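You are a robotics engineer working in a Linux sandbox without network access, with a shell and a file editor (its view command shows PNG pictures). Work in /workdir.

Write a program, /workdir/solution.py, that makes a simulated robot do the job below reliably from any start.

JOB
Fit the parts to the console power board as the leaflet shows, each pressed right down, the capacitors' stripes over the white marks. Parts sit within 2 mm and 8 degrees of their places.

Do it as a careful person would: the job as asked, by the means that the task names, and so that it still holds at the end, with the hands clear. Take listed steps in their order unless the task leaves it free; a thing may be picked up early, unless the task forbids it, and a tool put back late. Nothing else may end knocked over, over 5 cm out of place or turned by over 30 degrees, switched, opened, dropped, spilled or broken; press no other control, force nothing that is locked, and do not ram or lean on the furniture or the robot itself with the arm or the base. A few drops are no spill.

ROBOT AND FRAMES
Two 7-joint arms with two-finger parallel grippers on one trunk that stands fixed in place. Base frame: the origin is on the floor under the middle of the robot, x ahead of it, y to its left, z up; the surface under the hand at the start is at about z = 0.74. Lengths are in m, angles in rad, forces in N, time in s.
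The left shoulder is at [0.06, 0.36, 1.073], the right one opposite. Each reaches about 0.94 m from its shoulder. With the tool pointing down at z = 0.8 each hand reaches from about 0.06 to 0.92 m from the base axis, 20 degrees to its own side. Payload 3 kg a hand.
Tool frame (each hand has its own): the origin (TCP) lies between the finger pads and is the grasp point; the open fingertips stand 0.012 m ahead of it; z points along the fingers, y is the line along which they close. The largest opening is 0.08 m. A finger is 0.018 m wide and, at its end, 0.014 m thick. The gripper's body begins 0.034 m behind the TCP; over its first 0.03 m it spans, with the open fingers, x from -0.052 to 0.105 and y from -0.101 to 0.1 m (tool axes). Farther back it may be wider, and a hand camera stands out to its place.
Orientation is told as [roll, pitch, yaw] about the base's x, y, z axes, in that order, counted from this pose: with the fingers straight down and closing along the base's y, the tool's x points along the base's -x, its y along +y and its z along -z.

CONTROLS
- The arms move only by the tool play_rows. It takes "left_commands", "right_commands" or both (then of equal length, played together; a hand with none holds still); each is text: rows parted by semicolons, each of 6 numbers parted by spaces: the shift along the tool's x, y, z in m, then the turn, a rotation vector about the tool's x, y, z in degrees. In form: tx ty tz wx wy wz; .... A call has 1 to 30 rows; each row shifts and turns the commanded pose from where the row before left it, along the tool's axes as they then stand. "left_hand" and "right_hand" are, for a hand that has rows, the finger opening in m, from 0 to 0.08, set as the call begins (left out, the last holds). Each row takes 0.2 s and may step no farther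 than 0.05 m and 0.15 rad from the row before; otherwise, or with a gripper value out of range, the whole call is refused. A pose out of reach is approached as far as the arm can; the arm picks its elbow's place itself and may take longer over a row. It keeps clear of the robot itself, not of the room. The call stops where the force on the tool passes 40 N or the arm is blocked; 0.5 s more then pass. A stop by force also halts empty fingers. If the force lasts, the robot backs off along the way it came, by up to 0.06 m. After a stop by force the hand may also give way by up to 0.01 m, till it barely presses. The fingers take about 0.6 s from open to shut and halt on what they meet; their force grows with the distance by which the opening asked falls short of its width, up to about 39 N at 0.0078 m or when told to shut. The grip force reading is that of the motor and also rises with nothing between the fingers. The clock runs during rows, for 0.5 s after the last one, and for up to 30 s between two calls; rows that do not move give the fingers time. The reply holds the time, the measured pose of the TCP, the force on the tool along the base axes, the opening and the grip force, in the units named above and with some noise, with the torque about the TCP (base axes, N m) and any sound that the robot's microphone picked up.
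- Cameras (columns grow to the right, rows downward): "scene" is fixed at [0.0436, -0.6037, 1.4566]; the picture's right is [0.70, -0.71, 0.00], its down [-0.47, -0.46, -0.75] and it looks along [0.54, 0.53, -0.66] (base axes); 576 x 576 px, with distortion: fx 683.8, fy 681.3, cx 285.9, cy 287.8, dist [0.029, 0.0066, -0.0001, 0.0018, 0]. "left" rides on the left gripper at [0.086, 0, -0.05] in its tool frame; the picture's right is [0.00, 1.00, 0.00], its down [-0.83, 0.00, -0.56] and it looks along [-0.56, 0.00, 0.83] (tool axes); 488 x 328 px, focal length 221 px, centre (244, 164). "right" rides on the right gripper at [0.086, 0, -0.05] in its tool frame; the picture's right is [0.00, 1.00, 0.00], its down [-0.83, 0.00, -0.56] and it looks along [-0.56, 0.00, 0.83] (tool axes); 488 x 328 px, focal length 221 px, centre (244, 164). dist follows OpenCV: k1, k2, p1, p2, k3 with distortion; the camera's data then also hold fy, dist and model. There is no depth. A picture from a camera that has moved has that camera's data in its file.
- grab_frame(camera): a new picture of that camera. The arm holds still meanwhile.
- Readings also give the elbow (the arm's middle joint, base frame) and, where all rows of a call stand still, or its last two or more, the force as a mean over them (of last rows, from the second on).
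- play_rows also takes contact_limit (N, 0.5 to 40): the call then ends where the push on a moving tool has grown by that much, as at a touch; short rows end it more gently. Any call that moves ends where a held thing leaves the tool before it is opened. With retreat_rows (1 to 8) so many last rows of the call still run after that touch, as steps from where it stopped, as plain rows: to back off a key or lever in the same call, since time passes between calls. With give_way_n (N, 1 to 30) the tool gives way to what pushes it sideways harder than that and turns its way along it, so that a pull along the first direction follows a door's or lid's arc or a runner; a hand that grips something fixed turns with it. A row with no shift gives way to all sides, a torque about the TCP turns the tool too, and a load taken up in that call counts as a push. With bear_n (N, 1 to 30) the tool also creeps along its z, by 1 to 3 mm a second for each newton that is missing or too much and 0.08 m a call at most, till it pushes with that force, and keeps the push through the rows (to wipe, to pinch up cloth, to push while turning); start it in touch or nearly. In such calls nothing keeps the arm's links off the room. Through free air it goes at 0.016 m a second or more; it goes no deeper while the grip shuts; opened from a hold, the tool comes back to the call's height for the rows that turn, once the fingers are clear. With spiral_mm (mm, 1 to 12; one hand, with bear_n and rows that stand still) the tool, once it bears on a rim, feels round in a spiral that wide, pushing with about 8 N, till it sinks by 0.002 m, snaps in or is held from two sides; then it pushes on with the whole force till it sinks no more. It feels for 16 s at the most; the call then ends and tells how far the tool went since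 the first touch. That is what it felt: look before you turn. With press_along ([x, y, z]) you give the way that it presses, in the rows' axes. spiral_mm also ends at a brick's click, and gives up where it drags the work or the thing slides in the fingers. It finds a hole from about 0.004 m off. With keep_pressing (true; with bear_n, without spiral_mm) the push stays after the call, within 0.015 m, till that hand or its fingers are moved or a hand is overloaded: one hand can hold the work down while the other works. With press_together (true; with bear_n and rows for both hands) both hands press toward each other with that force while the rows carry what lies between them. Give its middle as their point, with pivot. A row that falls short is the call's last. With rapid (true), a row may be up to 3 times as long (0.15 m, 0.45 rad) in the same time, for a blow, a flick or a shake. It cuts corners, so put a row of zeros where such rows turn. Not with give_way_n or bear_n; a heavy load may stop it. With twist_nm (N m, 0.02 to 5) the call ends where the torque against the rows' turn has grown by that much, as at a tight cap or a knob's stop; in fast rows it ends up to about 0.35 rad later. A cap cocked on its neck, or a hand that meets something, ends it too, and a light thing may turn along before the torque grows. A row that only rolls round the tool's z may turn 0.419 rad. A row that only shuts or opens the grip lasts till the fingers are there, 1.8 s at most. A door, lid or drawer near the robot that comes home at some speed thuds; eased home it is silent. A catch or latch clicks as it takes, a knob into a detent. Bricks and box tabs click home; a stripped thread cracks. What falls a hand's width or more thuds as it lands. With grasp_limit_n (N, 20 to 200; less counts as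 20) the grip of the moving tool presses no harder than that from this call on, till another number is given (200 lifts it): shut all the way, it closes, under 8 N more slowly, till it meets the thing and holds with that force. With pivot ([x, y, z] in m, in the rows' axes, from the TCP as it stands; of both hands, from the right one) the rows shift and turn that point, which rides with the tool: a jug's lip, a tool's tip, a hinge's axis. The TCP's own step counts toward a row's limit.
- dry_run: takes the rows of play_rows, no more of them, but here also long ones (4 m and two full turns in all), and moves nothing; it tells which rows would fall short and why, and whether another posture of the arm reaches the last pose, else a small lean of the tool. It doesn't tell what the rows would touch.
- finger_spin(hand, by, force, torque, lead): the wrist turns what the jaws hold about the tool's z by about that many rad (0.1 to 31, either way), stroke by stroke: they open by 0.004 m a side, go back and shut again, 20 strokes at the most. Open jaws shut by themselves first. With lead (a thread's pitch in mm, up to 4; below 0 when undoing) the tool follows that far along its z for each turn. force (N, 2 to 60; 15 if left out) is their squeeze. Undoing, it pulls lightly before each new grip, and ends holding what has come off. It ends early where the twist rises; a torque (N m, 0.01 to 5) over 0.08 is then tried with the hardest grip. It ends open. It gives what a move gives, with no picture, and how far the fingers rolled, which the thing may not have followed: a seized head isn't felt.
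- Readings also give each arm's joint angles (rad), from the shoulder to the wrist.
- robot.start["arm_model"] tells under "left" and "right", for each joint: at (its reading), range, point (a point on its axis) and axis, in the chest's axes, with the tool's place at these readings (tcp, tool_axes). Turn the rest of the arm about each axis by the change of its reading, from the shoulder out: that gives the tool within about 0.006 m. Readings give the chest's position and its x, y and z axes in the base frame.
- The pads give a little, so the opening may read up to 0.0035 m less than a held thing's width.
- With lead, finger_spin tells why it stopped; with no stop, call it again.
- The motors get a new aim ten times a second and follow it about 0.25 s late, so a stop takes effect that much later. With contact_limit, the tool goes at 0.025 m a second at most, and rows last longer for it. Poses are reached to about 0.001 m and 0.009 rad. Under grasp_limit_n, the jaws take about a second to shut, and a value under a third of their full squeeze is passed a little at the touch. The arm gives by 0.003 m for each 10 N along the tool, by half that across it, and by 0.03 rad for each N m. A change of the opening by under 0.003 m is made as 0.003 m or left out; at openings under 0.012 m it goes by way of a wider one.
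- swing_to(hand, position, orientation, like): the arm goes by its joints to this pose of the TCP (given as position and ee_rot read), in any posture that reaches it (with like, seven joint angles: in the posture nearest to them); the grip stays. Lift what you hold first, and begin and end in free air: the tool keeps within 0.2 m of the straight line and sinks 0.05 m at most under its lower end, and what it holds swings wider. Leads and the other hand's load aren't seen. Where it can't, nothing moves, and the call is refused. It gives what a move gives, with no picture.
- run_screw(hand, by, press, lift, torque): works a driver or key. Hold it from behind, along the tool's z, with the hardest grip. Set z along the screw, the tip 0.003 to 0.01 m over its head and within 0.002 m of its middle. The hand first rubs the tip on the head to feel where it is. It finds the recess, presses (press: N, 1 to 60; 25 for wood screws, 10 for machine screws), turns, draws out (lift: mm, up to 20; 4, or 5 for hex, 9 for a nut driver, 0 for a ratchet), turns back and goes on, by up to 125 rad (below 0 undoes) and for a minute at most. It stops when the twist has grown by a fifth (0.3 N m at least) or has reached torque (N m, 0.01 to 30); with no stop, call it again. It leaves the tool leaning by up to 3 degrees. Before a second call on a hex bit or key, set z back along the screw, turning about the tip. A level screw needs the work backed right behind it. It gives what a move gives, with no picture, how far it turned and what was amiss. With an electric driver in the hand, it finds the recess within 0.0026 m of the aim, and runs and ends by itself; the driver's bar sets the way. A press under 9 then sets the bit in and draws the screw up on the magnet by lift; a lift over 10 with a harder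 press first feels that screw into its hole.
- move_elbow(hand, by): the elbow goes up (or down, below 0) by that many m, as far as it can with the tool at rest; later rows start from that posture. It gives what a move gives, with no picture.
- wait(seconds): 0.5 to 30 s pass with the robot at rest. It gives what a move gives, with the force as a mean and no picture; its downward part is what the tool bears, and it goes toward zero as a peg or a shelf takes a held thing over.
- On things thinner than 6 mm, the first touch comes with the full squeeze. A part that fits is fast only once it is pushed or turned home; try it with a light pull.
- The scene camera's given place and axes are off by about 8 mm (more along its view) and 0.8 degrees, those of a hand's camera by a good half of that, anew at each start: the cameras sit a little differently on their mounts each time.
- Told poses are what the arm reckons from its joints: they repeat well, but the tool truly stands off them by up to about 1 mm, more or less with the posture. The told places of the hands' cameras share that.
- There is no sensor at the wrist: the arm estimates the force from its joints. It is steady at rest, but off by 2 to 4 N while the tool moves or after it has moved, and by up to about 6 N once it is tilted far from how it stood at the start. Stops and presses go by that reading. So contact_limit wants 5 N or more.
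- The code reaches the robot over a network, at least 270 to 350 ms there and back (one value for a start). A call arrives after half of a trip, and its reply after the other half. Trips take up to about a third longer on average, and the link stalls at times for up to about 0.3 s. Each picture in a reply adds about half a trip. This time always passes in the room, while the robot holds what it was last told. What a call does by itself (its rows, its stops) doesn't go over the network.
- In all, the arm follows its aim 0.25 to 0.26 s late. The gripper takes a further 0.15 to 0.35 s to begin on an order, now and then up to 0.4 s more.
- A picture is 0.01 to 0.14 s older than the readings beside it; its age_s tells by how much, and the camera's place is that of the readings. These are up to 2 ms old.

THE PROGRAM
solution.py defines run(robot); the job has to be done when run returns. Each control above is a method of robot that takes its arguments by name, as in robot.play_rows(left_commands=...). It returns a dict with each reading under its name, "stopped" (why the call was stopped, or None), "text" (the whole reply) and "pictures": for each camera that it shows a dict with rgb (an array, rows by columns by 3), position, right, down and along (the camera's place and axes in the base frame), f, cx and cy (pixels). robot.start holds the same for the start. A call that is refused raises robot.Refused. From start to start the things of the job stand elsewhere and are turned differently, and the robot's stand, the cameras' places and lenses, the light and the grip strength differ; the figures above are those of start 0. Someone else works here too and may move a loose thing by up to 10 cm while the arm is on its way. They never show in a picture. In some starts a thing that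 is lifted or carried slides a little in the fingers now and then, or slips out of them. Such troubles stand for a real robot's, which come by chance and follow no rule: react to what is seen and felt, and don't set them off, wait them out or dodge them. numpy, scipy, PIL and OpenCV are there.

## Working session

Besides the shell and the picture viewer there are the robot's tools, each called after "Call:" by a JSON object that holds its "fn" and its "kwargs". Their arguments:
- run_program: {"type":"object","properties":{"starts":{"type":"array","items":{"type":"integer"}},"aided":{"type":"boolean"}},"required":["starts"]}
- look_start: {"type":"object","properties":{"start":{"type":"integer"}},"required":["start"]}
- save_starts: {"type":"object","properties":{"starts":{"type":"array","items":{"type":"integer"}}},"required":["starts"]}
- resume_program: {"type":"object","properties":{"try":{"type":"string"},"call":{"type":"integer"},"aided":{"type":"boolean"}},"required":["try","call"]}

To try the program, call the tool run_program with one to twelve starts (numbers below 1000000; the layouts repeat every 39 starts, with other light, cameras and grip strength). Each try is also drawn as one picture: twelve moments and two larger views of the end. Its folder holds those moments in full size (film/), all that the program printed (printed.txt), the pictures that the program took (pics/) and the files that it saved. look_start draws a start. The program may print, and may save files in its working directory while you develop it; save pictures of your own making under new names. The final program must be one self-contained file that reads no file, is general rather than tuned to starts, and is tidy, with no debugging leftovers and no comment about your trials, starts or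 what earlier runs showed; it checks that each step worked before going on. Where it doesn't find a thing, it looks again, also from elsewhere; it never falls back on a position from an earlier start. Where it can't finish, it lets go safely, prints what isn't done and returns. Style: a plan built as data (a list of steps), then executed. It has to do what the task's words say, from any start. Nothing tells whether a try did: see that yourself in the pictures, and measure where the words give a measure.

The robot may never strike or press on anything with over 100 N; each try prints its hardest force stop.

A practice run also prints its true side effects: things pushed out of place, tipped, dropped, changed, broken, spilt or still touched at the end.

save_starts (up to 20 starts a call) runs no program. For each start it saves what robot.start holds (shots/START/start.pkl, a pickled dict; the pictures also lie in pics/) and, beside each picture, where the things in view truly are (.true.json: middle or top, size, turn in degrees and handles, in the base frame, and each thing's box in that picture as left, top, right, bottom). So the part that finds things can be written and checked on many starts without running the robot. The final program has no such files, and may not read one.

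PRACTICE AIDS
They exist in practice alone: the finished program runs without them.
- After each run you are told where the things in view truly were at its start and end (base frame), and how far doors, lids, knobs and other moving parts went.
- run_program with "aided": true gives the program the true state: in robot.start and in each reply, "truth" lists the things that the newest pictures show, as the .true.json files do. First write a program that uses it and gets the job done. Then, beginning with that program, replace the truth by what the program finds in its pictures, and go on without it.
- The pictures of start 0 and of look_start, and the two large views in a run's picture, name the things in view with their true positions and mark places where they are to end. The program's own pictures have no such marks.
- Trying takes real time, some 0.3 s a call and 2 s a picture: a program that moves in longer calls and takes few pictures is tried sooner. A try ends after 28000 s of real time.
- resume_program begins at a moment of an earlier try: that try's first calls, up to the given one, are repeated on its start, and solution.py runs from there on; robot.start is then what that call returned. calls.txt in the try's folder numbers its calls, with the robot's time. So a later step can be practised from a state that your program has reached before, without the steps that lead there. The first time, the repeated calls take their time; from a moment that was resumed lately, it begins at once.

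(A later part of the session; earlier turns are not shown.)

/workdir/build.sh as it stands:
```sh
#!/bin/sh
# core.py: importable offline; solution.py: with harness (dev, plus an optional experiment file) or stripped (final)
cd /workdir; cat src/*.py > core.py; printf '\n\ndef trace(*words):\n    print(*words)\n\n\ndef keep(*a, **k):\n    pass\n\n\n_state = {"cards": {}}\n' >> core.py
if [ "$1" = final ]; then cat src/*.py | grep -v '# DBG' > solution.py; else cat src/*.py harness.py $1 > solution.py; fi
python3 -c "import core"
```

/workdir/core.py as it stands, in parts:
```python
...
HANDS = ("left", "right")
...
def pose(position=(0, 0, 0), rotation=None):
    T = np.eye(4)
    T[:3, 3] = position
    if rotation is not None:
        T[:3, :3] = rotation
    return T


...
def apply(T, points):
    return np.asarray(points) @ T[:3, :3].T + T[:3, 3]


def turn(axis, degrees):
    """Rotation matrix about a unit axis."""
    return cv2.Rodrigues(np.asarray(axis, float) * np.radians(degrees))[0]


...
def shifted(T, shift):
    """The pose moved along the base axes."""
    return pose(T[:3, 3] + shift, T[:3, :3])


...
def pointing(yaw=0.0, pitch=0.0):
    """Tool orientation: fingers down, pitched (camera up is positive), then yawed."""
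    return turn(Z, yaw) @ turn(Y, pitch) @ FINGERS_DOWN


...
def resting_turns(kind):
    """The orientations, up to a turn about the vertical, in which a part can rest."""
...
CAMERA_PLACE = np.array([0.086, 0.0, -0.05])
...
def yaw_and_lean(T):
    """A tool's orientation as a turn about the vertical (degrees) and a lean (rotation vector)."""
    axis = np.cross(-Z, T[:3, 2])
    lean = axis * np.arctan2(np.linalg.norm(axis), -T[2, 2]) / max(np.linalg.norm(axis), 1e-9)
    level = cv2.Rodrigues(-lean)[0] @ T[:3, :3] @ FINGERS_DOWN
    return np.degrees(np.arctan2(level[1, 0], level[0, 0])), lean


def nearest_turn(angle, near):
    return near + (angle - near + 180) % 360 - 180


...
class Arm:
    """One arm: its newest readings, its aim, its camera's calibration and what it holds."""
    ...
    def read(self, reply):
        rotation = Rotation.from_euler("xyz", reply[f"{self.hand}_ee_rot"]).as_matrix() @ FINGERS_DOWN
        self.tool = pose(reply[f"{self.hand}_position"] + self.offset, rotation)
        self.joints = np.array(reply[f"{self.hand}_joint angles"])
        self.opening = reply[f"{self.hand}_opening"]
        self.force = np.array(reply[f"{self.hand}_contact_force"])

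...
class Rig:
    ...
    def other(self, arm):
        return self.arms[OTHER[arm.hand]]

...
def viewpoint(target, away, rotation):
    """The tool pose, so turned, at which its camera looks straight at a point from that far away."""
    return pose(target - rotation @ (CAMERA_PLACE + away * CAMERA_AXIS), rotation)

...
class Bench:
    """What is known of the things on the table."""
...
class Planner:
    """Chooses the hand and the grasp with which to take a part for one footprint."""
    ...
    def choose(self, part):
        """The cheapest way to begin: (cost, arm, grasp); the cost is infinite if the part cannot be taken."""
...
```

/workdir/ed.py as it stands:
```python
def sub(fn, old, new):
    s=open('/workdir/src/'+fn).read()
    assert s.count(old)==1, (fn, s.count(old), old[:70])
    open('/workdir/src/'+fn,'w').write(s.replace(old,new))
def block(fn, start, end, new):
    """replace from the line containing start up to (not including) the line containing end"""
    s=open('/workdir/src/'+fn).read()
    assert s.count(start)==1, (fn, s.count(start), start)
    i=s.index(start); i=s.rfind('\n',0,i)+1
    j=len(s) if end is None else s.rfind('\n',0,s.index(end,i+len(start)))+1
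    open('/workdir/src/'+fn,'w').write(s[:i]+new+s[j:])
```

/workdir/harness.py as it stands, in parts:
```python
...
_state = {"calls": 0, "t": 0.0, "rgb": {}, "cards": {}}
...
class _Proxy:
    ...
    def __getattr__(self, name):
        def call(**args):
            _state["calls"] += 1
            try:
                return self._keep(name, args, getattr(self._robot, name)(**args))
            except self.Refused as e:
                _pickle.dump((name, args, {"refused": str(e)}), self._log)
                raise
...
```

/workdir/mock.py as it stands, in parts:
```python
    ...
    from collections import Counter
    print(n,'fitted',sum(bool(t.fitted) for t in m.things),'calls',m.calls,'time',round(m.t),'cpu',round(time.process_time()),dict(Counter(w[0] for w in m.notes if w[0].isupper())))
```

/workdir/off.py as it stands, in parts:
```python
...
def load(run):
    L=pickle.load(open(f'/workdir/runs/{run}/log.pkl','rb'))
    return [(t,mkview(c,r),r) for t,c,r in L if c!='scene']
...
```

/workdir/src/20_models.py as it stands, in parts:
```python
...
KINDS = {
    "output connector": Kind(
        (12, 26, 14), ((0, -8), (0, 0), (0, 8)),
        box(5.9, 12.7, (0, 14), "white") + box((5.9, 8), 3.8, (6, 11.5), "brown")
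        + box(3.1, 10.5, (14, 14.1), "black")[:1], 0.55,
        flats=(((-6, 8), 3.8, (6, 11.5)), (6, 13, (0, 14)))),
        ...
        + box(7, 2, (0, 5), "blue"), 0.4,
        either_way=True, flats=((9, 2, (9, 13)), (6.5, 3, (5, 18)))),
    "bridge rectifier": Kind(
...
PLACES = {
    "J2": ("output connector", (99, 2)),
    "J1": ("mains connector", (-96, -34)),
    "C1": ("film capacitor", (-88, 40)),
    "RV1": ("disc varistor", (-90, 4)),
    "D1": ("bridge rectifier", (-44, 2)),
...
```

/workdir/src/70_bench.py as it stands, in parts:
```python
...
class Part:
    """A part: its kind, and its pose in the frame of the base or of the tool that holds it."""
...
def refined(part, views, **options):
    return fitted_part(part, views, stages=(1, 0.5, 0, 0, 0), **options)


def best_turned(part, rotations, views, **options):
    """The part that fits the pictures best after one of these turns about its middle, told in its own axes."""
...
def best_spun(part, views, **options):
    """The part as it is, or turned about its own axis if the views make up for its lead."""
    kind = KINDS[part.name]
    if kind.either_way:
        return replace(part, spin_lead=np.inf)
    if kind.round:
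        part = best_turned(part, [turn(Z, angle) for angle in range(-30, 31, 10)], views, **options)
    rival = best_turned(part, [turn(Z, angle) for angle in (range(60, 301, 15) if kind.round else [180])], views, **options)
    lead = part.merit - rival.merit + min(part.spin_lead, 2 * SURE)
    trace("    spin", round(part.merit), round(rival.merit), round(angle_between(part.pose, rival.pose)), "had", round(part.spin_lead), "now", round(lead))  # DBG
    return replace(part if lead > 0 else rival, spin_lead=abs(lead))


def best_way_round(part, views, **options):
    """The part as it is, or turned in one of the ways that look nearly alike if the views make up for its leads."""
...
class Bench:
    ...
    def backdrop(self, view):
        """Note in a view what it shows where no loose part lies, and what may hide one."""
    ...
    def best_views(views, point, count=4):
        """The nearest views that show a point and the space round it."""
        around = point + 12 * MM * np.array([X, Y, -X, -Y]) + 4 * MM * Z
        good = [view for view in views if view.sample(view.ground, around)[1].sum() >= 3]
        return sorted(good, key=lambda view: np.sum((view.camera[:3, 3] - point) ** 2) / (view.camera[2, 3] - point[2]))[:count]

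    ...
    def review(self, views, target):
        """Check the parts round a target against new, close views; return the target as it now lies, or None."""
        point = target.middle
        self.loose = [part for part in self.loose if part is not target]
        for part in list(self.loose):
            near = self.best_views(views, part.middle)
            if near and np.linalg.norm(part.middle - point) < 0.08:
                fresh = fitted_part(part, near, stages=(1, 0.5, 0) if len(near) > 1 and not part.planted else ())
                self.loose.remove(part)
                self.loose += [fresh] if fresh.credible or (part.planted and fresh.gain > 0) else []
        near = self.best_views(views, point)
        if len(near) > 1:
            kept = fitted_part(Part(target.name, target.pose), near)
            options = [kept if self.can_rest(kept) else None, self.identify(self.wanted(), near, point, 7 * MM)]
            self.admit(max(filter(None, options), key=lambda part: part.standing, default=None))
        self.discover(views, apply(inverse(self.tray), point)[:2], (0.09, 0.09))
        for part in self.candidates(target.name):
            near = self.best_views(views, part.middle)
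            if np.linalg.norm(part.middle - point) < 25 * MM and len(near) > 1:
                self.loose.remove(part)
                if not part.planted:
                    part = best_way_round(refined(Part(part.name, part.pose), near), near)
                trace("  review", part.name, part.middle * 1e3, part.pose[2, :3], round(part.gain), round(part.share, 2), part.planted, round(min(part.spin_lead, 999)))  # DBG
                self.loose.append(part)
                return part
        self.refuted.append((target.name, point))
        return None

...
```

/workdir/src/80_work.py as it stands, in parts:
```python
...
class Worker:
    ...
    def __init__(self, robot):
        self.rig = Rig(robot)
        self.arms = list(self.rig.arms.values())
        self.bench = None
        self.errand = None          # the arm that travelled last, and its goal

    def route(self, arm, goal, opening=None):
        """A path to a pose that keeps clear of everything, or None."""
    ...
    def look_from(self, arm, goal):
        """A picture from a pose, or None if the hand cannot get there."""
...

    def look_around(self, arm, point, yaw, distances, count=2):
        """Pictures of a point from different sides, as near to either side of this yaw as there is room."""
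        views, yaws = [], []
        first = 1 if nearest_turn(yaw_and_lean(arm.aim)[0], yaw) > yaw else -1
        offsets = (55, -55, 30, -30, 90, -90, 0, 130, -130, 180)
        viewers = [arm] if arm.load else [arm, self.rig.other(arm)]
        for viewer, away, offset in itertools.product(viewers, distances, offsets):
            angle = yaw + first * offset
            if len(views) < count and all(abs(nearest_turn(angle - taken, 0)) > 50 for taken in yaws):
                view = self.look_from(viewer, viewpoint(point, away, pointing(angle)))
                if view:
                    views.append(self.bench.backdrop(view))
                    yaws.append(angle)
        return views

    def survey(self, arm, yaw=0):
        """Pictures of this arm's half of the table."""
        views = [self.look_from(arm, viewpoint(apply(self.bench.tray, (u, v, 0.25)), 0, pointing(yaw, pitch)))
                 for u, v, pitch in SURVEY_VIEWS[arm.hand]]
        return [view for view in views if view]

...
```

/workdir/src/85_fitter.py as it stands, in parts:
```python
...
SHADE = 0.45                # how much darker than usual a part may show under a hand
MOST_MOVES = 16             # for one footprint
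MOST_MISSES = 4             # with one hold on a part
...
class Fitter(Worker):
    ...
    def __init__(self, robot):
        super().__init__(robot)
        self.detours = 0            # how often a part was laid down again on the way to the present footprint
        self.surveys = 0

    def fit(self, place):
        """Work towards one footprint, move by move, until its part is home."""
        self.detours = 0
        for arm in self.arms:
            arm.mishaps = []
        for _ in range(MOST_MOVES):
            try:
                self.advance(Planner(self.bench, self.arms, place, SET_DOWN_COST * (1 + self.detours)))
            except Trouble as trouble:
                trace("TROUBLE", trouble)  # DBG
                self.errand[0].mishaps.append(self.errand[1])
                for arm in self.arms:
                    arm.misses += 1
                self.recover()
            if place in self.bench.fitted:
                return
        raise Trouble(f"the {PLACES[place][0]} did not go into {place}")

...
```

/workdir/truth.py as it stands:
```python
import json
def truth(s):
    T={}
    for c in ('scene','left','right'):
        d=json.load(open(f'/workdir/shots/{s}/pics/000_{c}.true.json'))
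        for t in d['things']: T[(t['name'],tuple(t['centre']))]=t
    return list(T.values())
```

```bash
cd /workdir; cat > /tmp/e.py <<'EOF'
from ed import *
block('src/80_work.py','    def look_around(','    def survey(','''    def look_around(self, arm, point, yaw, distances, count=2):
        """Pictures of a point from different sides, as near to either side of this yaw as there is room."""
        views, sights = [], []
        first = 1 if nearest_turn(yaw_and_lean(arm.aim)[0], yaw) > yaw else -1
        offsets = (55, -55, 30, -30, 90, -90, 0, 130, -130, 180)
        viewers = [arm] if arm.load else [arm, self.rig.other(arm)]
        for apart, viewer, away, aside, offset in itertools.product((27, 15), viewers, distances, (0, 0.4, -0.4), offsets):
            rotation = pointing(yaw + first * offset + 17 * (self.setbacks % 4))
            goal = viewpoint(point + aside * away * rotation[:, 1], away, rotation)
            sight = apply(goal, CAMERA_PLACE) - point
            sight /= np.linalg.norm(sight)
            if len(views) == count or len(sights) == count + 3:
                break
            if all(sight @ taken < np.cos(np.radians(apart)) for taken in sights) and (view := self.look_from(viewer, goal)):
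                views += self.bench.best_views([self.bench.backdrop(view)], point)
                sights.append(sight)
        return views

''')
sub('src/80_work.py','''        self.errand = None          # the arm that travelled last, and its goal
''','''        self.errand = None          # the arm that travelled last, and its goal
        self.setbacks = 0           # moves that went wrong on the way to the present footprint
''')
sub('src/85_fitter.py','''        self.detours = 0
        for arm in self.arms:
            arm.mishaps = []''','''        self.detours = self.setbacks = 0
        for arm in self.arms:
            arm.mishaps = []''')
sub('src/85_fitter.py','''                self.errand[0].mishaps.append(self.errand[1])
''','''                self.setbacks += 1
                self.errand[0].mishaps.append(self.errand[1])
''')
sub('src/70_bench.py','''                    part = best_way_round(refined(Part(part.name, part.pose), near), near)
''','''                    swings = [turn(part.pose[2, :3], angle) for angle in range(0, 360, 90)]
                    part = best_way_round(best_turned(Part(part.name, part.pose), swings, near), near)
''')
EOF
python3 /tmp/e.py; cat ed.py; ./build.sh; (timeout 570 python3 mock.py 4 "drop=0.03,slide=0.05,shove=0.004" &  timeout 570 python3 mock.py 2 "drop=0.03,slide=0.05,shove=0.004"; wait) 2>&1 | tail -40
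```

```text
def sub(fn, old, new):
    s=open('/workdir/src/'+fn).read()
    assert s.count(old)==1, (fn, s.count(old), old[:70])
    open('/workdir/src/'+fn,'w').write(s.replace(old,new))
def block(fn, start, end, new):
    """replace from the line containing start up to (not including) the line containing end"""
    s=open('/workdir/src/'+fn).read()
    assert s.count(start)==1, (fn, s.count(start), start)
    i=s.index(start); i=s.rfind('\n',0,i)+1
    j=len(s) if end is None else s.rfind('\n',0,s.index(end,i+len(start)))+1
    open('/workdir/src/'+fn,'w').write(s[:i]+new+s[j:])
Not done: the small capacitor did not go into C6.
2 fitted 12 calls 738 time 1190 cpu 152 {'SLIDE': 3, 'DROP': 2, 'SHOVE': 1}
4 fitted 13 calls 769 time 1223 cpu 162 {'SHOVE': 4, 'SLIDE': 2}Traceback (most recent call last):
  File "/tmp/e.py", line 2, in <module>
    block('src/80_work.py','    def look_around(','    def survey(','''    def look_around(self, arm, point, yaw, distances, count=2):
    ~~~~~^^^^^^^^^^^^^^^^^^^^^^^^^^^^^^^^^^^^^^^^^^^^^^^^^^^^^^^^^^^^^^^^^^^^^^^^^^^^^^^^^^^^^^^^^^^^^^^^^^^^^^^^^^^^^^^^^^^^^^^^^^^^^
            """Pictures of a point from different sides, as near to either side of this yaw as there is room."""
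            ^^^^^^^^^^^^^^^^^^^^^^^^^^^^^^^^^^^^^^^^^^^^^^^^^^^^^^^^^^^^^^^^^^^^^^^^^^^^^^^^^^^^^^^^^^^^^^^^^^^^
    ...<15 lines>...
    
    
    ''')
    ^^^^
  File "/workdir/ed.py", line 7, in block
    s=open('/workdir/src/'+fn).read()
      ~~~~^^^^^^^^^^^^^^^^^^^^
FileNotFoundError: [Errno 2] No such file or directory: '/workdir/src/src/80_work.py'
```

```bash
cd /workdir; sed -i "s#'src/#'#g" /tmp/e.py; cat > e.sh <<'EOF'
#!/bin/sh
cd /workdir; PYTHONPATH=/workdir python3 /tmp/e.py && ./build.sh
EOF
cat > mt.sh <<'EOF'
#!/bin/sh
# compact mock trace: troubles and mock events
grep -E "MOCK [A-Z]|MOCK (rel|touch|bad|pushed)|TROUBLE|GAVE|FITTED|search|combed|push|set down|inspect|Error|File|no view|board again" mk/$1.txt | cut -c1-${2:-150}
EOF
chmod +x e.sh mt.sh; ./e.sh; ./mt.sh 4;  ./mt.sh 2 | uniq -f3
```

```text
[82 102s cpu23] set down 0.1 [  0. -75.   8.] (np.float64(90.0), array([ 0., -0.,  0.]))
[86 109s cpu23] MOCK SHOVE large capacitor [-288.53   20.31   11.5 ]
[87 110s cpu23] MOCK released output connector fell 0 turned 0
[123 169s cpu26] MOCK SLIDE output connector
[126 172s cpu27] MOCK touch []
[130 178s cpu27] FITTED J2
[130 178s cpu27] search table mains connector
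[211 293s cpu43] FITTED J1
[245 347s cpu46] MOCK SHOVE bridge rectifier [177.66 -35.45   3.5 ]
[250 355s cpu46] FITTED C1
[273 388s cpu50] FITTED RV1
[273 388s cpu50] search table bridge rectifier
[343 484s cpu63] MOCK SLIDE bridge rectifier
[345 486s cpu63] MOCK SHOVE small capacitor [ -88.63 -127.51    8.  ]
[348 491s cpu63] TROUBLE the pins did not find their holes
[348 491s cpu64] inspect [  0. -60. 120.] 4
[367 524s cpu64] FITTED D1
[406 589s cpu70] FITTED L1
[428 625s cpu73] FITTED T1
[444 657s cpu81] set down 0.0 [-261.  -30.    8.] (np.float64(180.0), array([ 0.  ,  0.21, -0.  ]))
[449 667s cpu82] MOCK released small capacitor fell 0 turned 0
[489 734s cpu89] FITTED C5
[495 742s cpu99]   push would cost 9.7
[500 749s cpu99] MOCK touch []
[502 753s cpu99] TROUBLE the fingers met something on their way
[508 762s cpu109]   push would cost 10.3
[515 774s cpu113] set down 0.0 [   0. -100.    8.] (np.float64(45.0), array([-0.15,  0.15,  0.  ]))
[520 781s cpu113] MOCK released small capacitor fell 0 turned 0
[564 868s cpu120] FITTED C4
[605 934s cpu127] FITTED C6
[648 1016s cpu131] FITTED Q1
[658 1032s cpu135] MOCK SHOVE large capacitor [-347.4   38.2   11.5]
[659 1032s cpu135] TROUBLE the part has moved
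[665 1042s cpu139] TROUBLE the part is not where it was
[704 1107s cpu147] FITTED C2
[718 1134s cpu156] set down 0.0 [-87. -75.  11.] (np.float64(0.0), array([ 0., -0.,  0.]))
[723 1142s cpu156] MOCK released large capacitor fell 0 turned 0
[767 1218s cpu162] FITTED C3
[82 101s cpu23] MOCK SLIDE output connector
[82 101s cpu25] set down 0.0 [-87. -75.   6.] (np.float64(90.0), array([ 0., -0.,  0.]))
[86 108s cpu25] MOCK touch []
[87 109s cpu25] MOCK released output connector fell 1 turned 4
[122 174s cpu28] MOCK SLIDE output connector
[123 174s cpu28] TROUBLE the part has slid in the fingers
[123 174s cpu28] inspect [  0. -60. 120.] 4
[142 204s cpu29] FITTED J2
[157 231s cpu32] MOCK bad grip mains connector
[159 237s cpu32] TROUBLE the fingers did not meet the part
[174 264s cpu34] MOCK bad grip mains connector
[176 269s cpu34] TROUBLE the fingers did not meet the part
[189 292s cpu36] MOCK DROP mains connector [ -5.29 -45.84  12.  ]
[189 292s cpu36] TROUBLE the part slipped out of the right hand
[189 292s cpu36] search round mains connector [414.03 -63.97 748.29]
[205 321s cpu51]   push would cost 4.6
[205 321s cpu51] push left [-19.97  45.84   0.  ] (np.float64(-156.46527992933534), array([ 0., -0.,  0.])) 0.08
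[212 341s cpu51] MOCK pushed mains connector
[255 411s cpu55] FITTED J1
[269 437s cpu57] MOCK SHOVE small capacitor [-175.34 -119.69    8.  ]
[281 456s cpu57] FITTED C1
[306 495s cpu62] FITTED RV1
[315 513s cpu63] TROUBLE the part is not where it was
[347 566s cpu68] FITTED D1
[362 590s cpu71] MOCK DROP copper choke [-354.43   13.11   10.  ]
[362 590s cpu71] TROUBLE the part slipped out of the left hand
[362 590s cpu71] search round copper choke [537.01 263.68 748.29]
[410 662s cpu78] FITTED L1
[432 698s cpu81] FITTED T1
[440 714s cpu85] TROUBLE the part is not where it was
[480 775s cpu92] FITTED C5
[515 840s cpu99] MOCK SLIDE small capacitor
[521 853s cpu99] TROUBLE the pins did not find their holes
[521 853s cpu100] inspect [-185.   40.  120.] 4
[542 897s cpu101] FITTED C4
[546 908s cpu104] TROUBLE the part is not where it was
[591 939s cpu126] GAVE UP the small capacitor did not go into C6
[633 1007s cpu130] FITTED Q1
[674 1073s cpu138] FITTED C2
[687 1093s cpu146] set down 0.0 [-87. -75.  11.] (np.float64(0.0), array([ 0., -0.,  0.]))
[692 1102s cpu146] MOCK released large capacitor fell 0 turned 0
[736 1185s cpu152] FITTED C3
```

```bash
cd /workdir; python3 - <<'EOF'
s=open('harness.py').read()
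s=s.replace('''            _state["calls"] += 1
''','''            _state["calls"] += 1
            if _state["calls"] > 1050:
                raise RuntimeError("call budget")
''')
open('harness.py','w').write(s)
EOF
./build.sh; (timeout 570 /usr/bin/time -v python3 mock.py 2 "drop=0.03,slide=0.05,shove=0.004,seed=1" 2>&1 | grep -E "fitted|Not done|Maximum res|Error|File" &  timeout 570 python3 mock.py 12 "drop=0.06,slide=0.05,deaf=0.2"; wait) 2>&1 | tail -40
```

```text
Not done: the mains connector did not go into J1.
Traceback (most recent call last):
  File "/workdir/mock.py", line 176, in <module>
    try: core.run(m)
         ~~~~~~~~^^^
  File "/workdir/core.py", line 2498, in run
    getattr(fitter, skill)(*arguments)
    ~~~~~~~~~~~~~~~~~~~~~~^^^^^^^^^^^^
  File "/workdir/core.py", line 2131, in fit
    self.advance(Planner(self.bench, self.arms, place, SET_DOWN_COST * (1 + self.detours)))
    ~~~~~~~~~~~~^^^^^^^^^^^^^^^^^^^^^^^^^^^^^^^^^^^^^^^^^^^^^^^^^^^^^^^^^^^^^^^^^^^^^^^^^^^
  File "/workdir/core.py", line 2153, in advance
    return self.insert(arm, planner.place)
           ~~~~~~~~~~~^^^^^^^^^^^^^^^^^^^^
  File "/workdir/core.py", line 2354, in insert
    self.inspect(arm)
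    ~~~~~~~~~~~~^^^^^
  File "/workdir/core.py", line 2335, in inspect
    self.measure(arm, before, views)
    ~~~~~~~~~~~~^^^^^^^^^^^^^^^^^^^^
  File "/workdir/core.py", line 2278, in measure
    arm.load = best_way_round(part, views, **grip_freedom(part))
               ~~~~~~~~~~~~~~^^^^^^^^^^^^^^^^^^^^^^^^^^^^^^^^^^^
  File "/workdir/core.py", line 1298, in best_way_round
    trace("    ends", round(part.merit), round(rival.merit), "had", round(part.end_lead), "now", round(lead))  # DBG
                                                                    ~~~~~^^^^^^^^^^^^^^^
OverflowError: cannot convert float infinity to integer

12 fitted 3 calls 409 time 673 cpu 68 {'SLIDE': 1, 'DROP': 3}
```

```bash
cd /workdir; ./mt.sh 12; ./mt.sh 2 | tail -30
```

```text
[84 108s cpu22] MOCK SLIDE output connector
[108 150s cpu23] FITTED J2
[121 170s cpu28] set down 0.0 [-87. -75.   9.] (np.float64(-90.0), array([ 0., -0.,  0.]))
[126 177s cpu28] MOCK released mains connector fell 0 turned 1
[166 250s cpu32] TROUBLE the pins did not find their holes
[166 250s cpu32] inspect [  0. -60. 120.] 4
[168 253s cpu32] MOCK DROP mains connector [-17.31 -76.24  12.  ]
[168 253s cpu32] TROUBLE the part slipped out of the left hand
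[168 253s cpu32] search round mains connector [514.75 -32.56 748.29]
[212 325s cpu37] MOCK DROP mains connector [-78.41  22.13  31.5 ]
[212 325s cpu37] TROUBLE the part slipped out of the left hand
[212 325s cpu37] search round mains connector [580.55  56.04 748.29]
[222 346s cpu40]   combed [603.99  34.09 779.28] 363 0.76
[222 346s cpu40]   combed [603.64  34.27 779.37] 293 0.61
[222 346s cpu41]   combed [603.2   34.69 778.25] 207 0.42
[222 346s cpu42]   combed [604.79  35.42 778.74] 207 0.46
[261 411s cpu45] MOCK DROP mains connector [-114.88  -12.     31.5 ]
[261 411s cpu45] TROUBLE the part slipped out of the right hand
[261 411s cpu45] search round mains connector [580.95  55.57 748.29]
[272 429s cpu48]   combed [558.58  66.7  777.94] 67 0.16
[272 429s cpu48]   combed [561.71  66.86 779.12] 170 0.35
[285 449s cpu52] GAVE UP the mains connector did not go into J1
[285 449s cpu52] set down 0.0 [  0. -75.  12.] (np.float64(-90.0), array([-0.42, -0.  ,  0.  ]))
[290 455s cpu52] MOCK released mains connector fell 0 turned 0
[308 500s cpu58] set down 0.0 [-58.  -75.    5.5] (np.float64(0.0), array([ 0.  , -0.42,  0.  ]))
[313 508s cpu58] MOCK released film capacitor fell 0 turned 1
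[353 575s cpu61] FITTED C1
[376 608s cpu64] FITTED RV1
[401 660s cpu67] TROUBLE the pins did not find their holes
[401 660s cpu67] inspect [  0. -60. 120.] 4
  File "/workdir/mock.py", line 176, in <module>
  File "/workdir/core.py", line 2498, in run
  File "/workdir/core.py", line 2131, in fit
  File "/workdir/core.py", line 2153, in advance
  File "/workdir/core.py", line 2354, in insert
    self.inspect(arm)
  File "/workdir/core.py", line 2335, in inspect
  File "/workdir/core.py", line 2278, in measure
  File "/workdir/core.py", line 1298, in best_way_round
OverflowError: cannot convert float infinity to integer
[410 662s cpu78] FITTED L1
[432 698s cpu81] FITTED T1
[440 714s cpu85] TROUBLE the part is not where it was
[480 775s cpu92] FITTED C5
[515 840s cpu99] MOCK SLIDE small capacitor
[521 853s cpu99] TROUBLE the pins did not find their holes
[521 853s cpu100] inspect [-185.   40.  120.] 4
[542 897s cpu101] FITTED C4
[546 908s cpu104] TROUBLE the part is not where it was
[549 910s cpu105] TROUBLE the part is not where it was
[552 912s cpu108] TROUBLE the part is not where it was
[555 914s cpu109] TROUBLE the part is not where it was
[558 916s cpu111] TROUBLE the part is not where it was
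[561 918s cpu112] TROUBLE the part is not where it was
[564 920s cpu113] TROUBLE the part is not where it was
[567 923s cpu115] TROUBLE the part is not where it was
[570 925s cpu116] TROUBLE the part is not where it was
[573 927s cpu117] TROUBLE the part is not where it was
[576 929s cpu119] TROUBLE the part is not where it was
[579 931s cpu120] TROUBLE the part is not where it was
[582 933s cpu122] TROUBLE the part is not where it was
[585 935s cpu123] TROUBLE the part is not where it was
[588 937s cpu124] TROUBLE the part is not where it was
[591 939s cpu126] TROUBLE the part is not where it was
[591 939s cpu126] GAVE UP the small capacitor did not go into C6
[633 1007s cpu130] FITTED Q1
[674 1073s cpu138] FITTED C2
[687 1093s cpu146] set down 0.0 [-87. -75.  11.] (np.float64(0.0), array([ 0., -0.,  0.]))
[692 1102s cpu146] MOCK released large capacitor fell 0 turned 0
[736 1185s cpu152] FITTED C3
```

```bash
cd /workdir; cat > /tmp/e.py <<'EOF'
from ed import *
sub('70_bench.py','round(part.end_lead)','round(min(999, part.end_lead))')
sub('70_bench.py','"had", round(part.spin_lead)','"had", round(min(999, part.spin_lead))')
sub('85_fitter.py','MOST_MOVES = 16 ','MOST_MOVES = 30 ')
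EOF
./e.sh; sed -i "s/round(time.process_time()),dict/round(time.process_time()),'MB',__import__('resource').getrusage(0).ru_maxrss>>10,dict/" mock.py; (timeout 570 python3 mock.py 2 "drop=0.03,slide=0.05,shove=0.004,seed=1"  &  timeout 570 python3 mock.py 12 "drop=0.06,slide=0.05,deaf=0.2"; wait) 2>&1 | tail -20
```

```text
12 fitted 13 calls 1047 time 1738 cpu 206 MB 271 {'SLIDE': 3, 'DROP': 7}
Not done: the disc varistor did not go into RV1.
2 fitted 12 calls 1013 time 1738 cpu 219 MB 243 {'SHOVE': 3, 'SLIDE': 5, 'DROP': 4}
```

```bash
cd /workdir; ./mt.sh 2 | uniq -f3 | head -70; ./mt.sh 12 | uniq -f3 | tail -n +22
```

```text
[41 50s cpu2] MOCK SHOVE small capacitor [-288.24  169.25    0.  ]
[83 109s cpu26] set down 0.0 [-87. -75.   8.] (np.float64(-45.0), array([ 0., -0.,  0.]))
[88 119s cpu26] MOCK released output connector fell 0 turned 1
[106 155s cpu28] MOCK SLIDE output connector
[130 190s cpu29] FITTED J2
[153 225s cpu32] MOCK SHOVE disc varistor [-266.78   14.89    3.5 ]
[169 253s cpu33] FITTED J1
[197 310s cpu35] FITTED C1
[205 326s cpu38] TROUBLE the part is not where it was
[211 334s cpu41]   push would cost inf
[218 346s cpu41] MOCK DROP disc varistor [-266.87   31.45    3.5 ]
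[218 346s cpu41] TROUBLE the part slipped out of the left hand
[218 346s cpu41] search round disc varistor [544.31 167.06 748.28]
[234 370s cpu45]   push would cost inf
[242 389s cpu47] set down 0.0 [-290.   20.    3.] (np.float64(0.0), array([ 0., -0.,  0.]))
[247 396s cpu47] MOCK released disc varistor fell 0 turned 1
[254 407s cpu50]   push would cost inf
[262 426s cpu52] set down 0.0 [-290.   20.    3.] (np.float64(0.0), array([ 0., -0.,  0.]))
[267 436s cpu52] MOCK released disc varistor fell 0 turned 1
[274 453s cpu55]   push would cost inf
[281 465s cpu56] set down 0.0 [-290.   20.    3.] (np.float64(0.0), array([ 0., -0.,  0.]))
[286 476s cpu56] MOCK released disc varistor fell 0 turned 1
[293 487s cpu60]   push would cost inf
[300 499s cpu61] set down 0.0 [-290.   20.    3.] (np.float64(0.0), array([ 0., -0.,  0.]))
[305 505s cpu61] MOCK released disc varistor fell 0 turned 1
[312 516s cpu64]   push would cost inf
[320 534s cpu65] set down 0.0 [-290.   20.    3.] (np.float64(0.0), array([ 0., -0.,  0.]))
[325 545s cpu65] MOCK released disc varistor fell 0 turned 1
[332 562s cpu68]   push would cost inf
[339 574s cpu70] set down 0.0 [-290.   20.    3.] (np.float64(0.0), array([ 0., -0.,  0.]))
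[344 585s cpu70] MOCK released disc varistor fell 0 turned 1
[351 596s cpu73]   push would cost inf
[358 608s cpu73] MOCK SLIDE disc varistor
[358 608s cpu75] set down 0.0 [-290.   20.    3.] (np.float64(0.0), array([ 0., -0.,  0.]))
[362 613s cpu75] MOCK touch []
[363 614s cpu75] MOCK released disc varistor fell 4 turned 13
[370 627s cpu78]   push would cost inf
[377 637s cpu79] set down 0.0 [-290.   20.    3.] (np.float64(0.0), array([ 0., -0.,  0.]))
[382 643s cpu80] MOCK released disc varistor fell 0 turned 1
[389 654s cpu83]   push would cost inf
[397 673s cpu85] set down 0.0 [-290.   20.    3.] (np.float64(0.0), array([ 0., -0.,  0.]))
[402 683s cpu85] MOCK released disc varistor fell 0 turned 1
[409 700s cpu87]   push would cost inf
[416 712s cpu89] set down 0.0 [-290.   20.    3.] (np.float64(0.0), array([ 0., -0.,  0.]))
[421 723s cpu89] MOCK released disc varistor fell 0 turned 1
[428 734s cpu91]   push would cost inf
[435 746s cpu93] set down 0.0 [-290.   20.    3.] (np.float64(0.0), array([ 0., -0.,  0.]))
[440 752s cpu93] MOCK released disc varistor fell 0 turned 1
[447 763s cpu96]   push would cost inf
[455 782s cpu96] MOCK DROP disc varistor [-270.39  -17.88    3.5 ]
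[455 782s cpu96] TROUBLE the part slipped out of the left hand
[455 782s cpu96] search round disc varistor [543.54 199.81 748.28]
[472 821s cpu101]   push would cost inf
[479 831s cpu101] MOCK SLIDE disc varistor
[479 831s cpu102] set down 0.0 [-290.   20.    3.] (np.float64(0.0), array([ 0., -0.,  0.]))
[483 837s cpu102] MOCK touch []
[484 838s cpu102] MOCK released disc varistor fell 0 turned 8
[491 848s cpu105]   push would cost inf
[498 860s cpu105] MOCK DROP disc varistor [-297.45   15.44    3.5 ]
[498 860s cpu105] TROUBLE the part slipped out of the left hand
[498 860s cpu105] GAVE UP the disc varistor did not go into RV1
[498 860s cpu105] search round disc varistor [541.6  199.8  748.28]
[534 926s cpu109] FITTED D1
[575 991s cpu114] FITTED L1
[592 1019s cpu117] MOCK SHOVE large capacitor [ 176.83 -139.24   11.5 ]
[597 1026s cpu118] FITTED T1
[638 1094s cpu125] FITTED C5
[651 1121s cpu133] set down 0.0 [-29. -75.   8.] (np.float64(90.0), array([ 0., -0.,  0.]))
[656 1131s cpu133] MOCK released small capacitor fell 0 turned 1
[698 1206s cpu139] FITTED C4
[304 480s cpu57] MOCK DROP mains connector [-140.15   34.68    9.5 ]
[304 480s cpu57] TROUBLE the part slipped out of the right hand
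[304 480s cpu58] search round mains connector [580.95  55.57 748.29]
[354 554s cpu62] FITTED J1
[368 586s cpu68] set down 0.0 [  0.  -75.    5.5] (np.float64(0.0), array([ 0.  ,  0.42, -0.  ]))
[373 597s cpu68] MOCK released film capacitor fell 0 turned 0
[413 662s cpu72] FITTED C1
[434 693s cpu75] TROUBLE the pins did not find their holes
[434 693s cpu76] inspect [-185.   40.  120.] 5
[453 724s cpu77] FITTED RV1
[480 779s cpu80] FITTED D1
[495 803s cpu86] set down 0.0 [-87. -75.  13.] (np.float64(0.0), array([ 0., -0.,  0.]))
[500 810s cpu86] MOCK released copper choke fell 0 turned 0
[541 881s cpu91] FITTED L1
[554 901s cpu94] MOCK SLIDE transformer
[558 911s cpu94] TROUBLE the part has slid in the fingers
[558 911s cpu94] inspect [  0. -60. 120.] 4
[560 917s cpu94] MOCK DROP transformer [-40.28 -65.01  15.5 ]
[560 917s cpu94] TROUBLE the part slipped out of the right hand
[560 917s cpu95] search round transformer [514.74 -48.11 748.29]
[608 994s cpu101] TROUBLE the pins did not find their holes
[608 994s cpu101] inspect [  0. -60. 120.] 4
[625 1024s cpu102] TROUBLE the pins did not find their holes
[625 1024s cpu102] inspect [  0. -60. 120.] 4
[644 1056s cpu104] FITTED T1
[686 1127s cpu112] FITTED C5
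[694 1141s cpu125]   push would cost 2.0
[694 1141s cpu125] push left [-19.84  -2.52   0.  ] (np.float64(-172.77382631932213), array([ 0., -0.,  0.])) 0.0
[699 1151s cpu125] MOCK pushed small capacitor
[734 1214s cpu133] MOCK SLIDE small capacitor
[741 1223s cpu133] FITTED C4
[747 1230s cpu146]   push would cost 7.7
[780 1284s cpu149] FITTED C6
[812 1337s cpu153] MOCK DROP transistor heat sink [ 5.19 91.34 26.5 ]
[812 1337s cpu153] TROUBLE the part slipped out of the right hand
[812 1337s cpu153] search round transistor heat sink [660.1  -51.86 748.29]
[821 1349s cpu155]   combed [665.45 -29.2  774.31] 583 0.51
[827 1357s cpu161]   push would cost 2.7
[827 1357s cpu161] push left [-19.97  -1.16   0.  ] (np.float64(3.323677877575944), array([ 0., -0.,  0.])) 0.0
[834 1372s cpu161] MOCK pushed transistor heat sink
[877 1443s cpu165] FITTED Q1
[916 1511s cpu176] TROUBLE the pins did not find their holes
[916 1511s cpu177] inspect [-185.   40.  120.] 5
[936 1553s cpu179] FITTED C2
[950 1581s cpu189] set down 0.0 [-290.   20.   11.] (np.float64(0.0), array([ 0., -0.,  0.]))
[955 1588s cpu189] MOCK released large capacitor fell 0 turned 0
[993 1651s cpu196] TROUBLE the pins did not find their holes
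[993 1651s cpu196] inspect [-185.   40.  120.] 4
[995 1656s cpu196] MOCK DROP large capacitor [-194.86   10.35   11.5 ]
[995 1656s cpu196] TROUBLE the part slipped out of the right hand
[995 1656s cpu197] search round large capacitor [614.77 130.29 748.29]
[1045 1734s cpu206] FITTED C3
```

```bash
cd /workdir; cat > /tmp/e.py <<'EOF'
from ed import *
sub('20_models.py','flats=((9, 2, (9, 13)), (6.5, 3, (5, 18)))','flats=((9, 2, (3, 15)), (6.5, 3, (5, 19)))')
EOF
./e.sh; cat > t41.py <<'EOF'
# every kind in every resting pose on the free mat: what does the planner come up with?
from off import *
core.trace=lambda *a:0
st=pickle.load(open('shots/2/start.pkl','rb')); arms=[Arm(h,st) for h in HANDS]
B=Bench(pose((.565,-.04,.766),turn(Z,-90))); B.leaflet_found=True
order=['J2','J1','C1','RV1','D1','L1','T1','C5','C4','C6','Q1','C2','C3']
for i,place in enumerate(order):
    if len(sys.argv)>1 and place not in sys.argv[1:]: continue
    B.fitted=order[:i]; name=PLACES[place][0]; P=Planner(B,arms,place,10)
    for R in resting_turns(KINDS[name]):
        out=[]
        for yaw in (0,90,200):
            T=pose(apply(B.tray,(0,-.08,0)),turn(Z,yaw)@R); T=shifted(T,(.748-(KINDS[name].shape.corners@T[:3,:3].T)[:,2].min()-T[2,3])*Z)
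            c,a,g=P.choose(Part(name,T)); out.append(f'{c:5.1f} h{g.hold:.2f} {g.pose[:3,3]*1e3} {g.pose[:3,2]}' if g else 'none')
        print(place,R[2],' | '.join(out))
EOF
python3 t41.py J2 J1 C1 RV1 D1 L1 T1 C6 Q1 C3
```

```text
J2 [1. 0. 0.]   1.0 h0.90 [10.3  -0.    4.63] [-0.98  0.    0.21] |   1.3 h0.90 [10.3  -0.    4.63] [-0.98  0.    0.21] |   0.9 h0.90 [10.3  -0.    4.63] [-0.98  0.    0.21]
J2 [-1.  0.  0.]   0.8 h1.00 [-8.8   0.    4.63] [0.98 0.   0.21] |   1.1 h1.00 [-8.8   0.    3.13] [0.98 0.   0.21] |   0.8 h1.00 [-8.8   0.    3.13] [0.98 0.   0.21]
J2 [0. 0. 1.]   0.0 h1.00 [ 0.   0.  15.5] [ 0.  0. -1.] |   0.2 h1.00 [ 0.   0.  15.5] [ 0.  0. -1.] |   0.0 h1.00 [ 0.   0.  15.5] [ 0.  0. -1.]
J2 [ 0.  0. -1.]   0.6 h1.00 [-0.  0. -0.] [0. 0. 1.] |   0.6 h1.00 [-0.  0. -0.] [0. 0. 1.] |   0.6 h1.00 [-0.  0. -0.] [0. 0. 1.]
J1 [1. 0. 0.]   1.9 h0.59 [ 6.8  -0.   -1.37] [-0.98  0.    0.21] |   0.3 h1.00 [ 6.8  -0.    3.13] [-0.98  0.    0.21] |   0.6 h1.00 [ 6.8  -0.    3.13] [-0.98  0.    0.21]
J1 [-1.  0.  0.]   0.3 h1.00 [-6.8   0.    3.13] [0.98 0.   0.21] |   0.3 h1.00 [-6.8   0.    3.13] [0.98 0.   0.21] |   0.3 h1.00 [-6.8   0.    3.13] [0.98 0.   0.21]
J1 [0. 1. 0.]   1.7 h0.33 [ 0.    6.8  -4.37] [-0.   -0.98  0.21] |   1.5 h0.32 [ 0.    6.22 -4.66] [-0.   -0.91  0.41] |   1.7 h0.33 [ 0.    6.8  -4.37] [-0.   -0.98  0.21]
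J1 [-0. -1.  0.]   1.7 h0.33 [-0.   -6.8  -4.37] [0.   0.98 0.21] |   1.5 h0.32 [-0.   -6.22 -4.66] [0.   0.91 0.41] |   1.7 h0.33 [-0.   -6.8  -4.37] [0.   0.98 0.21]
J1 [0. 0. 1.]   0.1 h1.00 [ 0.  0. 16.] [ 0.  0. -1.] |   0.1 h1.00 [ 0.  0. 16.] [ 0.  0. -1.] |   0.1 h1.00 [ 0.  0. 16.] [ 0.  0. -1.]
J1 [ 0.  0. -1.]   0.1 h1.00 [0. 0. 2.] [-0. -0.  1.] |   0.1 h1.00 [0. 0. 2.] [-0. -0.  1.] |   0.1 h1.00 [0. 0. 2.] [-0. -0.  1.]
C1 [0. 1. 0.]   1.4 h0.30 [ 0.   8.5 -2.5] [-0. -1. -0.] |   1.1 h0.76 [0.   9.8  6.13] [-0.   -0.98  0.21] |   1.4 h0.30 [ 0.   8.5 -2.5] [-0. -1. -0.]
C1 [0. 0. 1.]   0.1 h1.00 [ 0.  0. 17.] [ 0.  0. -1.] |   0.1 h1.00 [ 0.  0. 17.] [ 0.  0. -1.] |   0.1 h1.00 [ 0.  0. 17.] [ 0.  0. -1.]
C1 [ 0.  0. -1.]   0.1 h1.00 [-0.  0.  5.] [0. 0. 1.] |   0.1 h1.00 [-0.  0.  5.] [ 0. -0.  1.] |   0.1 h1.00 [-0.  0.  5.] [0. 0. 1.]
RV1 [0. 1. 0.]   6.1 h0.29 [ 0.  10.5  2. ] [-0. -1. -0.] |   6.1 h0.29 [ 0.  10.5  2. ] [-0. -1. -0.] |   6.1 h0.29 [ 0.  10.5  2. ] [-0. -1. -0.]
RV1 [0. 0. 1.]   0.1 h1.00 [ 0.  0. 19.] [ 0.  0. -1.] |   0.1 h1.00 [ 0.  0. 19.] [ 0.  0. -1.] |   0.1 h1.00 [ 0.  0. 19.] [ 0.  0. -1.]
RV1 [ 0.  0. -1.]   1.6 h0.40 [ 0.   0.  -4.5] [-0. -0.  1.] |   1.6 h0.40 [ 0.   0.  -4.5] [-0. -0.  1.] |   1.6 h0.40 [ 0.   0.  -4.5] [-0. -0.  1.]
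D1 [0. 1. 0.]   2.8 h0.23 [ 0.  11.   0.5] [-0. -1. -0.] |   2.8 h0.23 [ 0.  11.   0.5] [-0. -1. -0.] |   2.8 h0.23 [ 0.  11.   0.5] [-0. -1. -0.]
D1 [-0. -1.  0.]   2.8 h0.23 [ -0.  -11.    0.5] [ 0.  1. -0.] |   2.8 h0.23 [ -0.  -11.    0.5] [ 0.  1. -0.] |   2.8 h0.23 [ -0.  -11.    0.5] [ 0.  1. -0.]
D1 [0. 0. 1.]   0.0 h1.00 [ 0.  0. 17.] [ 0.  0. -1.] |   0.4 h1.00 [ 0.   0.  16.5] [ 0.  0. -1.] |   0.0 h1.00 [ 0.  0. 17.] [ 0.  0. -1.]
D1 [ 0.  0. -1.]   1.1 h0.25 [-0.   0.  -7.5] [0. 0. 1.] |   1.1 h0.25 [-0.   0.  -7.5] [ 0. -0.  1.] |   1.1 h0.25 [-0.   0.  -7.5] [0. 0. 1.]
L1 [1. 0. 0.]   1.5 h0.90 [ 6.3  -0.    1.63] [-0.98  0.    0.21] |   1.5 h0.90 [ 6.3  -0.    1.63] [-0.98  0.    0.21] |   1.5 h0.90 [ 6.3  -0.    1.63] [-0.98  0.    0.21]
L1 [0. 1. 0.]   1.1 h0.74 [0. 7. 2.] [-0. -1. -0.] |   0.8 h1.00 [0.   6.8  4.63] [-0.   -0.98  0.21] |   1.1 h0.74 [0. 7. 2.] [-0. -1. -0.]
L1 [0. 0. 1.]   0.5 h1.00 [ 0.  0. 23.] [ 0.  0. -1.] |   0.5 h1.00 [ 0.  0. 23.] [ 0.  0. -1.] |   0.5 h1.00 [ 0.  0. 23.] [ 0.  0. -1.]
L1 [ 0.  0. -1.]   0.6 h1.00 [0. 0. 5.] [-0. -0.  1.] |   0.6 h1.00 [0. 0. 5.] [-0. -0.  1.] |   0.6 h1.00 [0. 0. 5.] [-0. -0.  1.]
T1 [1. 0. 0.]   0.4 h0.86 [ 6.  -0.   3.5] [-1.  0. -0.] |   0.5 h0.86 [ 6.  -0.   3.5] [-1.  0. -0.] |   0.4 h0.86 [ 6.  -0.   3.5] [-1.  0. -0.]
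T1 [-1.  0.  0.]   0.6 h0.73 [-7.5  0.   3.5] [ 1.  0. -0.] |   0.5 h0.97 [-7.3   0.    6.13] [0.98 0.   0.21] |   0.6 h0.73 [-7.5  0.   3.5] [ 1.  0. -0.]
T1 [0. 1. 0.]   1.0 h0.49 [0. 7. 2.] [-0. -1. -0.] |   1.0 h0.49 [0. 7. 2.] [-0. -1. -0.] |   1.0 h0.49 [0. 7. 2.] [-0. -1. -0.]
T1 [-0. -1.  0.]   1.0 h0.49 [-0. -7.  2.] [ 0.  1. -0.] |   0.5 h1.00 [-0.   -4.8   6.13] [0.   0.98 0.21] |   1.0 h0.49 [-0. -7.  2.] [ 0.  1. -0.]
T1 [0. 0. 1.]   0.0 h1.00 [ 0.  0. 23.] [ 0.  0. -1.] |   0.0 h1.00 [ 0.  0. 19.] [ 0.  0. -1.] |   0.0 h1.00 [ 0.  0. 23.] [ 0.  0. -1.]
T1 [ 0.  0. -1.]   0.2 h1.00 [-0.  0.  5.] [0. 0. 1.] |   0.2 h1.00 [-0.  0.  5.] [0. 0. 1.] |   0.2 h1.00 [-0.  0.  5.] [0. 0. 1.]
C6 [1. 0. 0.]   0.9 h0.79 [7.3  0.   1.13] [-0.98 -0.    0.21] |   1.5 h0.24 [ 9.   0.  -2.5] [-1.  0. -0.] |   0.8 h0.79 [7.3  0.   1.13] [-0.98 -0.    0.21]
C6 [-1.  0.  0.]   0.9 h0.79 [-7.3   0.    1.13] [0.98 0.   0.21] |   1.5 h0.24 [-9.   0.  -2.5] [ 1. -0. -0.] |   0.8 h0.79 [-7.3   0.    1.13] [0.98 0.   0.21]
C6 [0. 1. 0.]   0.7 h0.69 [-0.   6.   1.5] [ 0. -1. -0.] |   1.5 h0.24 [ 0.   9.  -2.5] [-0. -1. -0.] |   0.7 h0.69 [-0.   6.   1.5] [ 0. -1. -0.]
C6 [-0. -1.  0.]   0.7 h0.69 [-0.  -6.   1.5] [ 0.  1. -0.] |   1.5 h0.24 [-0.  -9.  -2.5] [ 0.  1. -0.] |   0.7 h0.69 [-0.  -6.   1.5] [ 0.  1. -0.]
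C6 [0. 0. 1.]   0.0 h1.00 [ 0.  0. 20.] [ 0.  0. -1.] |   0.0 h1.00 [ 0.  0. 20.] [ 0.  0. -1.] |   0.0 h1.00 [ 0.  0. 20.] [ 0.  0. -1.]
C6 [ 0.  0. -1.]   0.8 h0.64 [ 0.  0. -2.] [-0. -0.  1.] |   0.8 h0.64 [-0.  0. -2.] [ 0. -0.  1.] |   0.8 h0.64 [-0.  0. -2.] [ 0. -0.  1.]
Q1 [0. 1. 0.]   0.3 h0.97 [ 0.  10.5  6.5] [-0. -1. -0.] |   0.7 h0.97 [ 0.  10.5  6.5] [-0. -1. -0.] |   0.3 h0.97 [ 0.  10.5  6.5] [-0. -1. -0.]
Q1 [-0. -1.  0.]   0.5 h0.79 [-0.  -5.   6.5] [ 0.  1. -0.] |   1.4 h0.43 [-0.  -8.   6.5] [ 0.  1. -0.] |   0.5 h0.79 [-0.  -5.   6.5] [ 0.  1. -0.]
Q1 [0. 0. 1.]   0.0 h1.00 [ 0.   3.5 27. ] [ 0.  0. -1.] |   0.0 h1.00 [ 0.   3.5 27. ] [ 0.  0. -1.] |   0.1 h1.00 [ 0.   3.5 27. ] [ 0.  0. -1.]
Q1 [ 0.  0. -1.]   0.2 h1.00 [-0.  1.  5.] [0. 0. 1.] |   0.2 h1.00 [-0.  1.  5.] [0. 0. 1.] |   0.2 h1.00 [-0.  1.  5.] [0. 0. 1.]
C3 [1. 0. 0.]   0.4 h0.88 [6.  0.  7.5] [-1. -0. -0.] |   0.7 h0.88 [7.5 0.  7.5] [-1. -0. -0.] |   0.4 h0.88 [6.  0.  7.5] [-1. -0. -0.]
C3 [-1.  0.  0.]   0.4 h0.88 [-6.   0.   7.5] [ 1.  0. -0.] |   0.7 h0.88 [-7.5  0.   7.5] [ 1.  0. -0.] |   0.4 h0.88 [-6.   0.   7.5] [ 1.  0. -0.]
C3 [0. 1. 0.]   0.4 h0.88 [-0.   4.   7.5] [ 0. -1. -0.] |   0.7 h0.88 [-0.   7.5  7.5] [ 0. -1. -0.] |   0.4 h0.88 [-0.   6.   7.5] [ 0. -1. -0.]
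C3 [-0. -1.  0.]   0.4 h0.88 [-0.  -4.   7.5] [ 0.  1. -0.] |   0.7 h0.88 [-0.  -7.5  7.5] [ 0.  1. -0.] |   0.4 h0.88 [-0.  -7.5  7.5] [ 0.  1. -0.]
C3 [0. 0. 1.]   0.0 h0.99 [ 0.  0. 31.] [ 0.  0. -1.] |   0.0 h0.99 [ 0.  0. 31.] [ 0.  0. -1.] |   0.0 h0.99 [ 0.  0. 31.] [ 0.  0. -1.]
C3 [ 0.  0. -1.]   0.2 h0.99 [0. 0. 6.] [-0. -0.  1.] |   0.2 h0.99 [0. 0. 6.] [-0. -0.  1.] |   0.2 h0.99 [0. 0. 6.] [-0. -0.  1.]
```

```bash
cd /workdir; ./build.sh; cp core.py /tmp/core_bg.py; mkdir -p /tmp/bg && cp core.py mock.py truth.py /tmp/bg/ && cd /tmp/bg && (nohup sh -c 'for n in 0 1 5 6 7 8 9 10 11 13 14 15; do nice -n 19 python3 mock.py $n "drop=0.02,slide=0.03,shove=0.002,deaf=0.05"; done' > out.txt 2>&1 &) ; free -m
```

```text
               total        used        free      shared  buff/cache   available
Mem:            3984         393        3495          13         322        3590
Swap:              0           0           0
```

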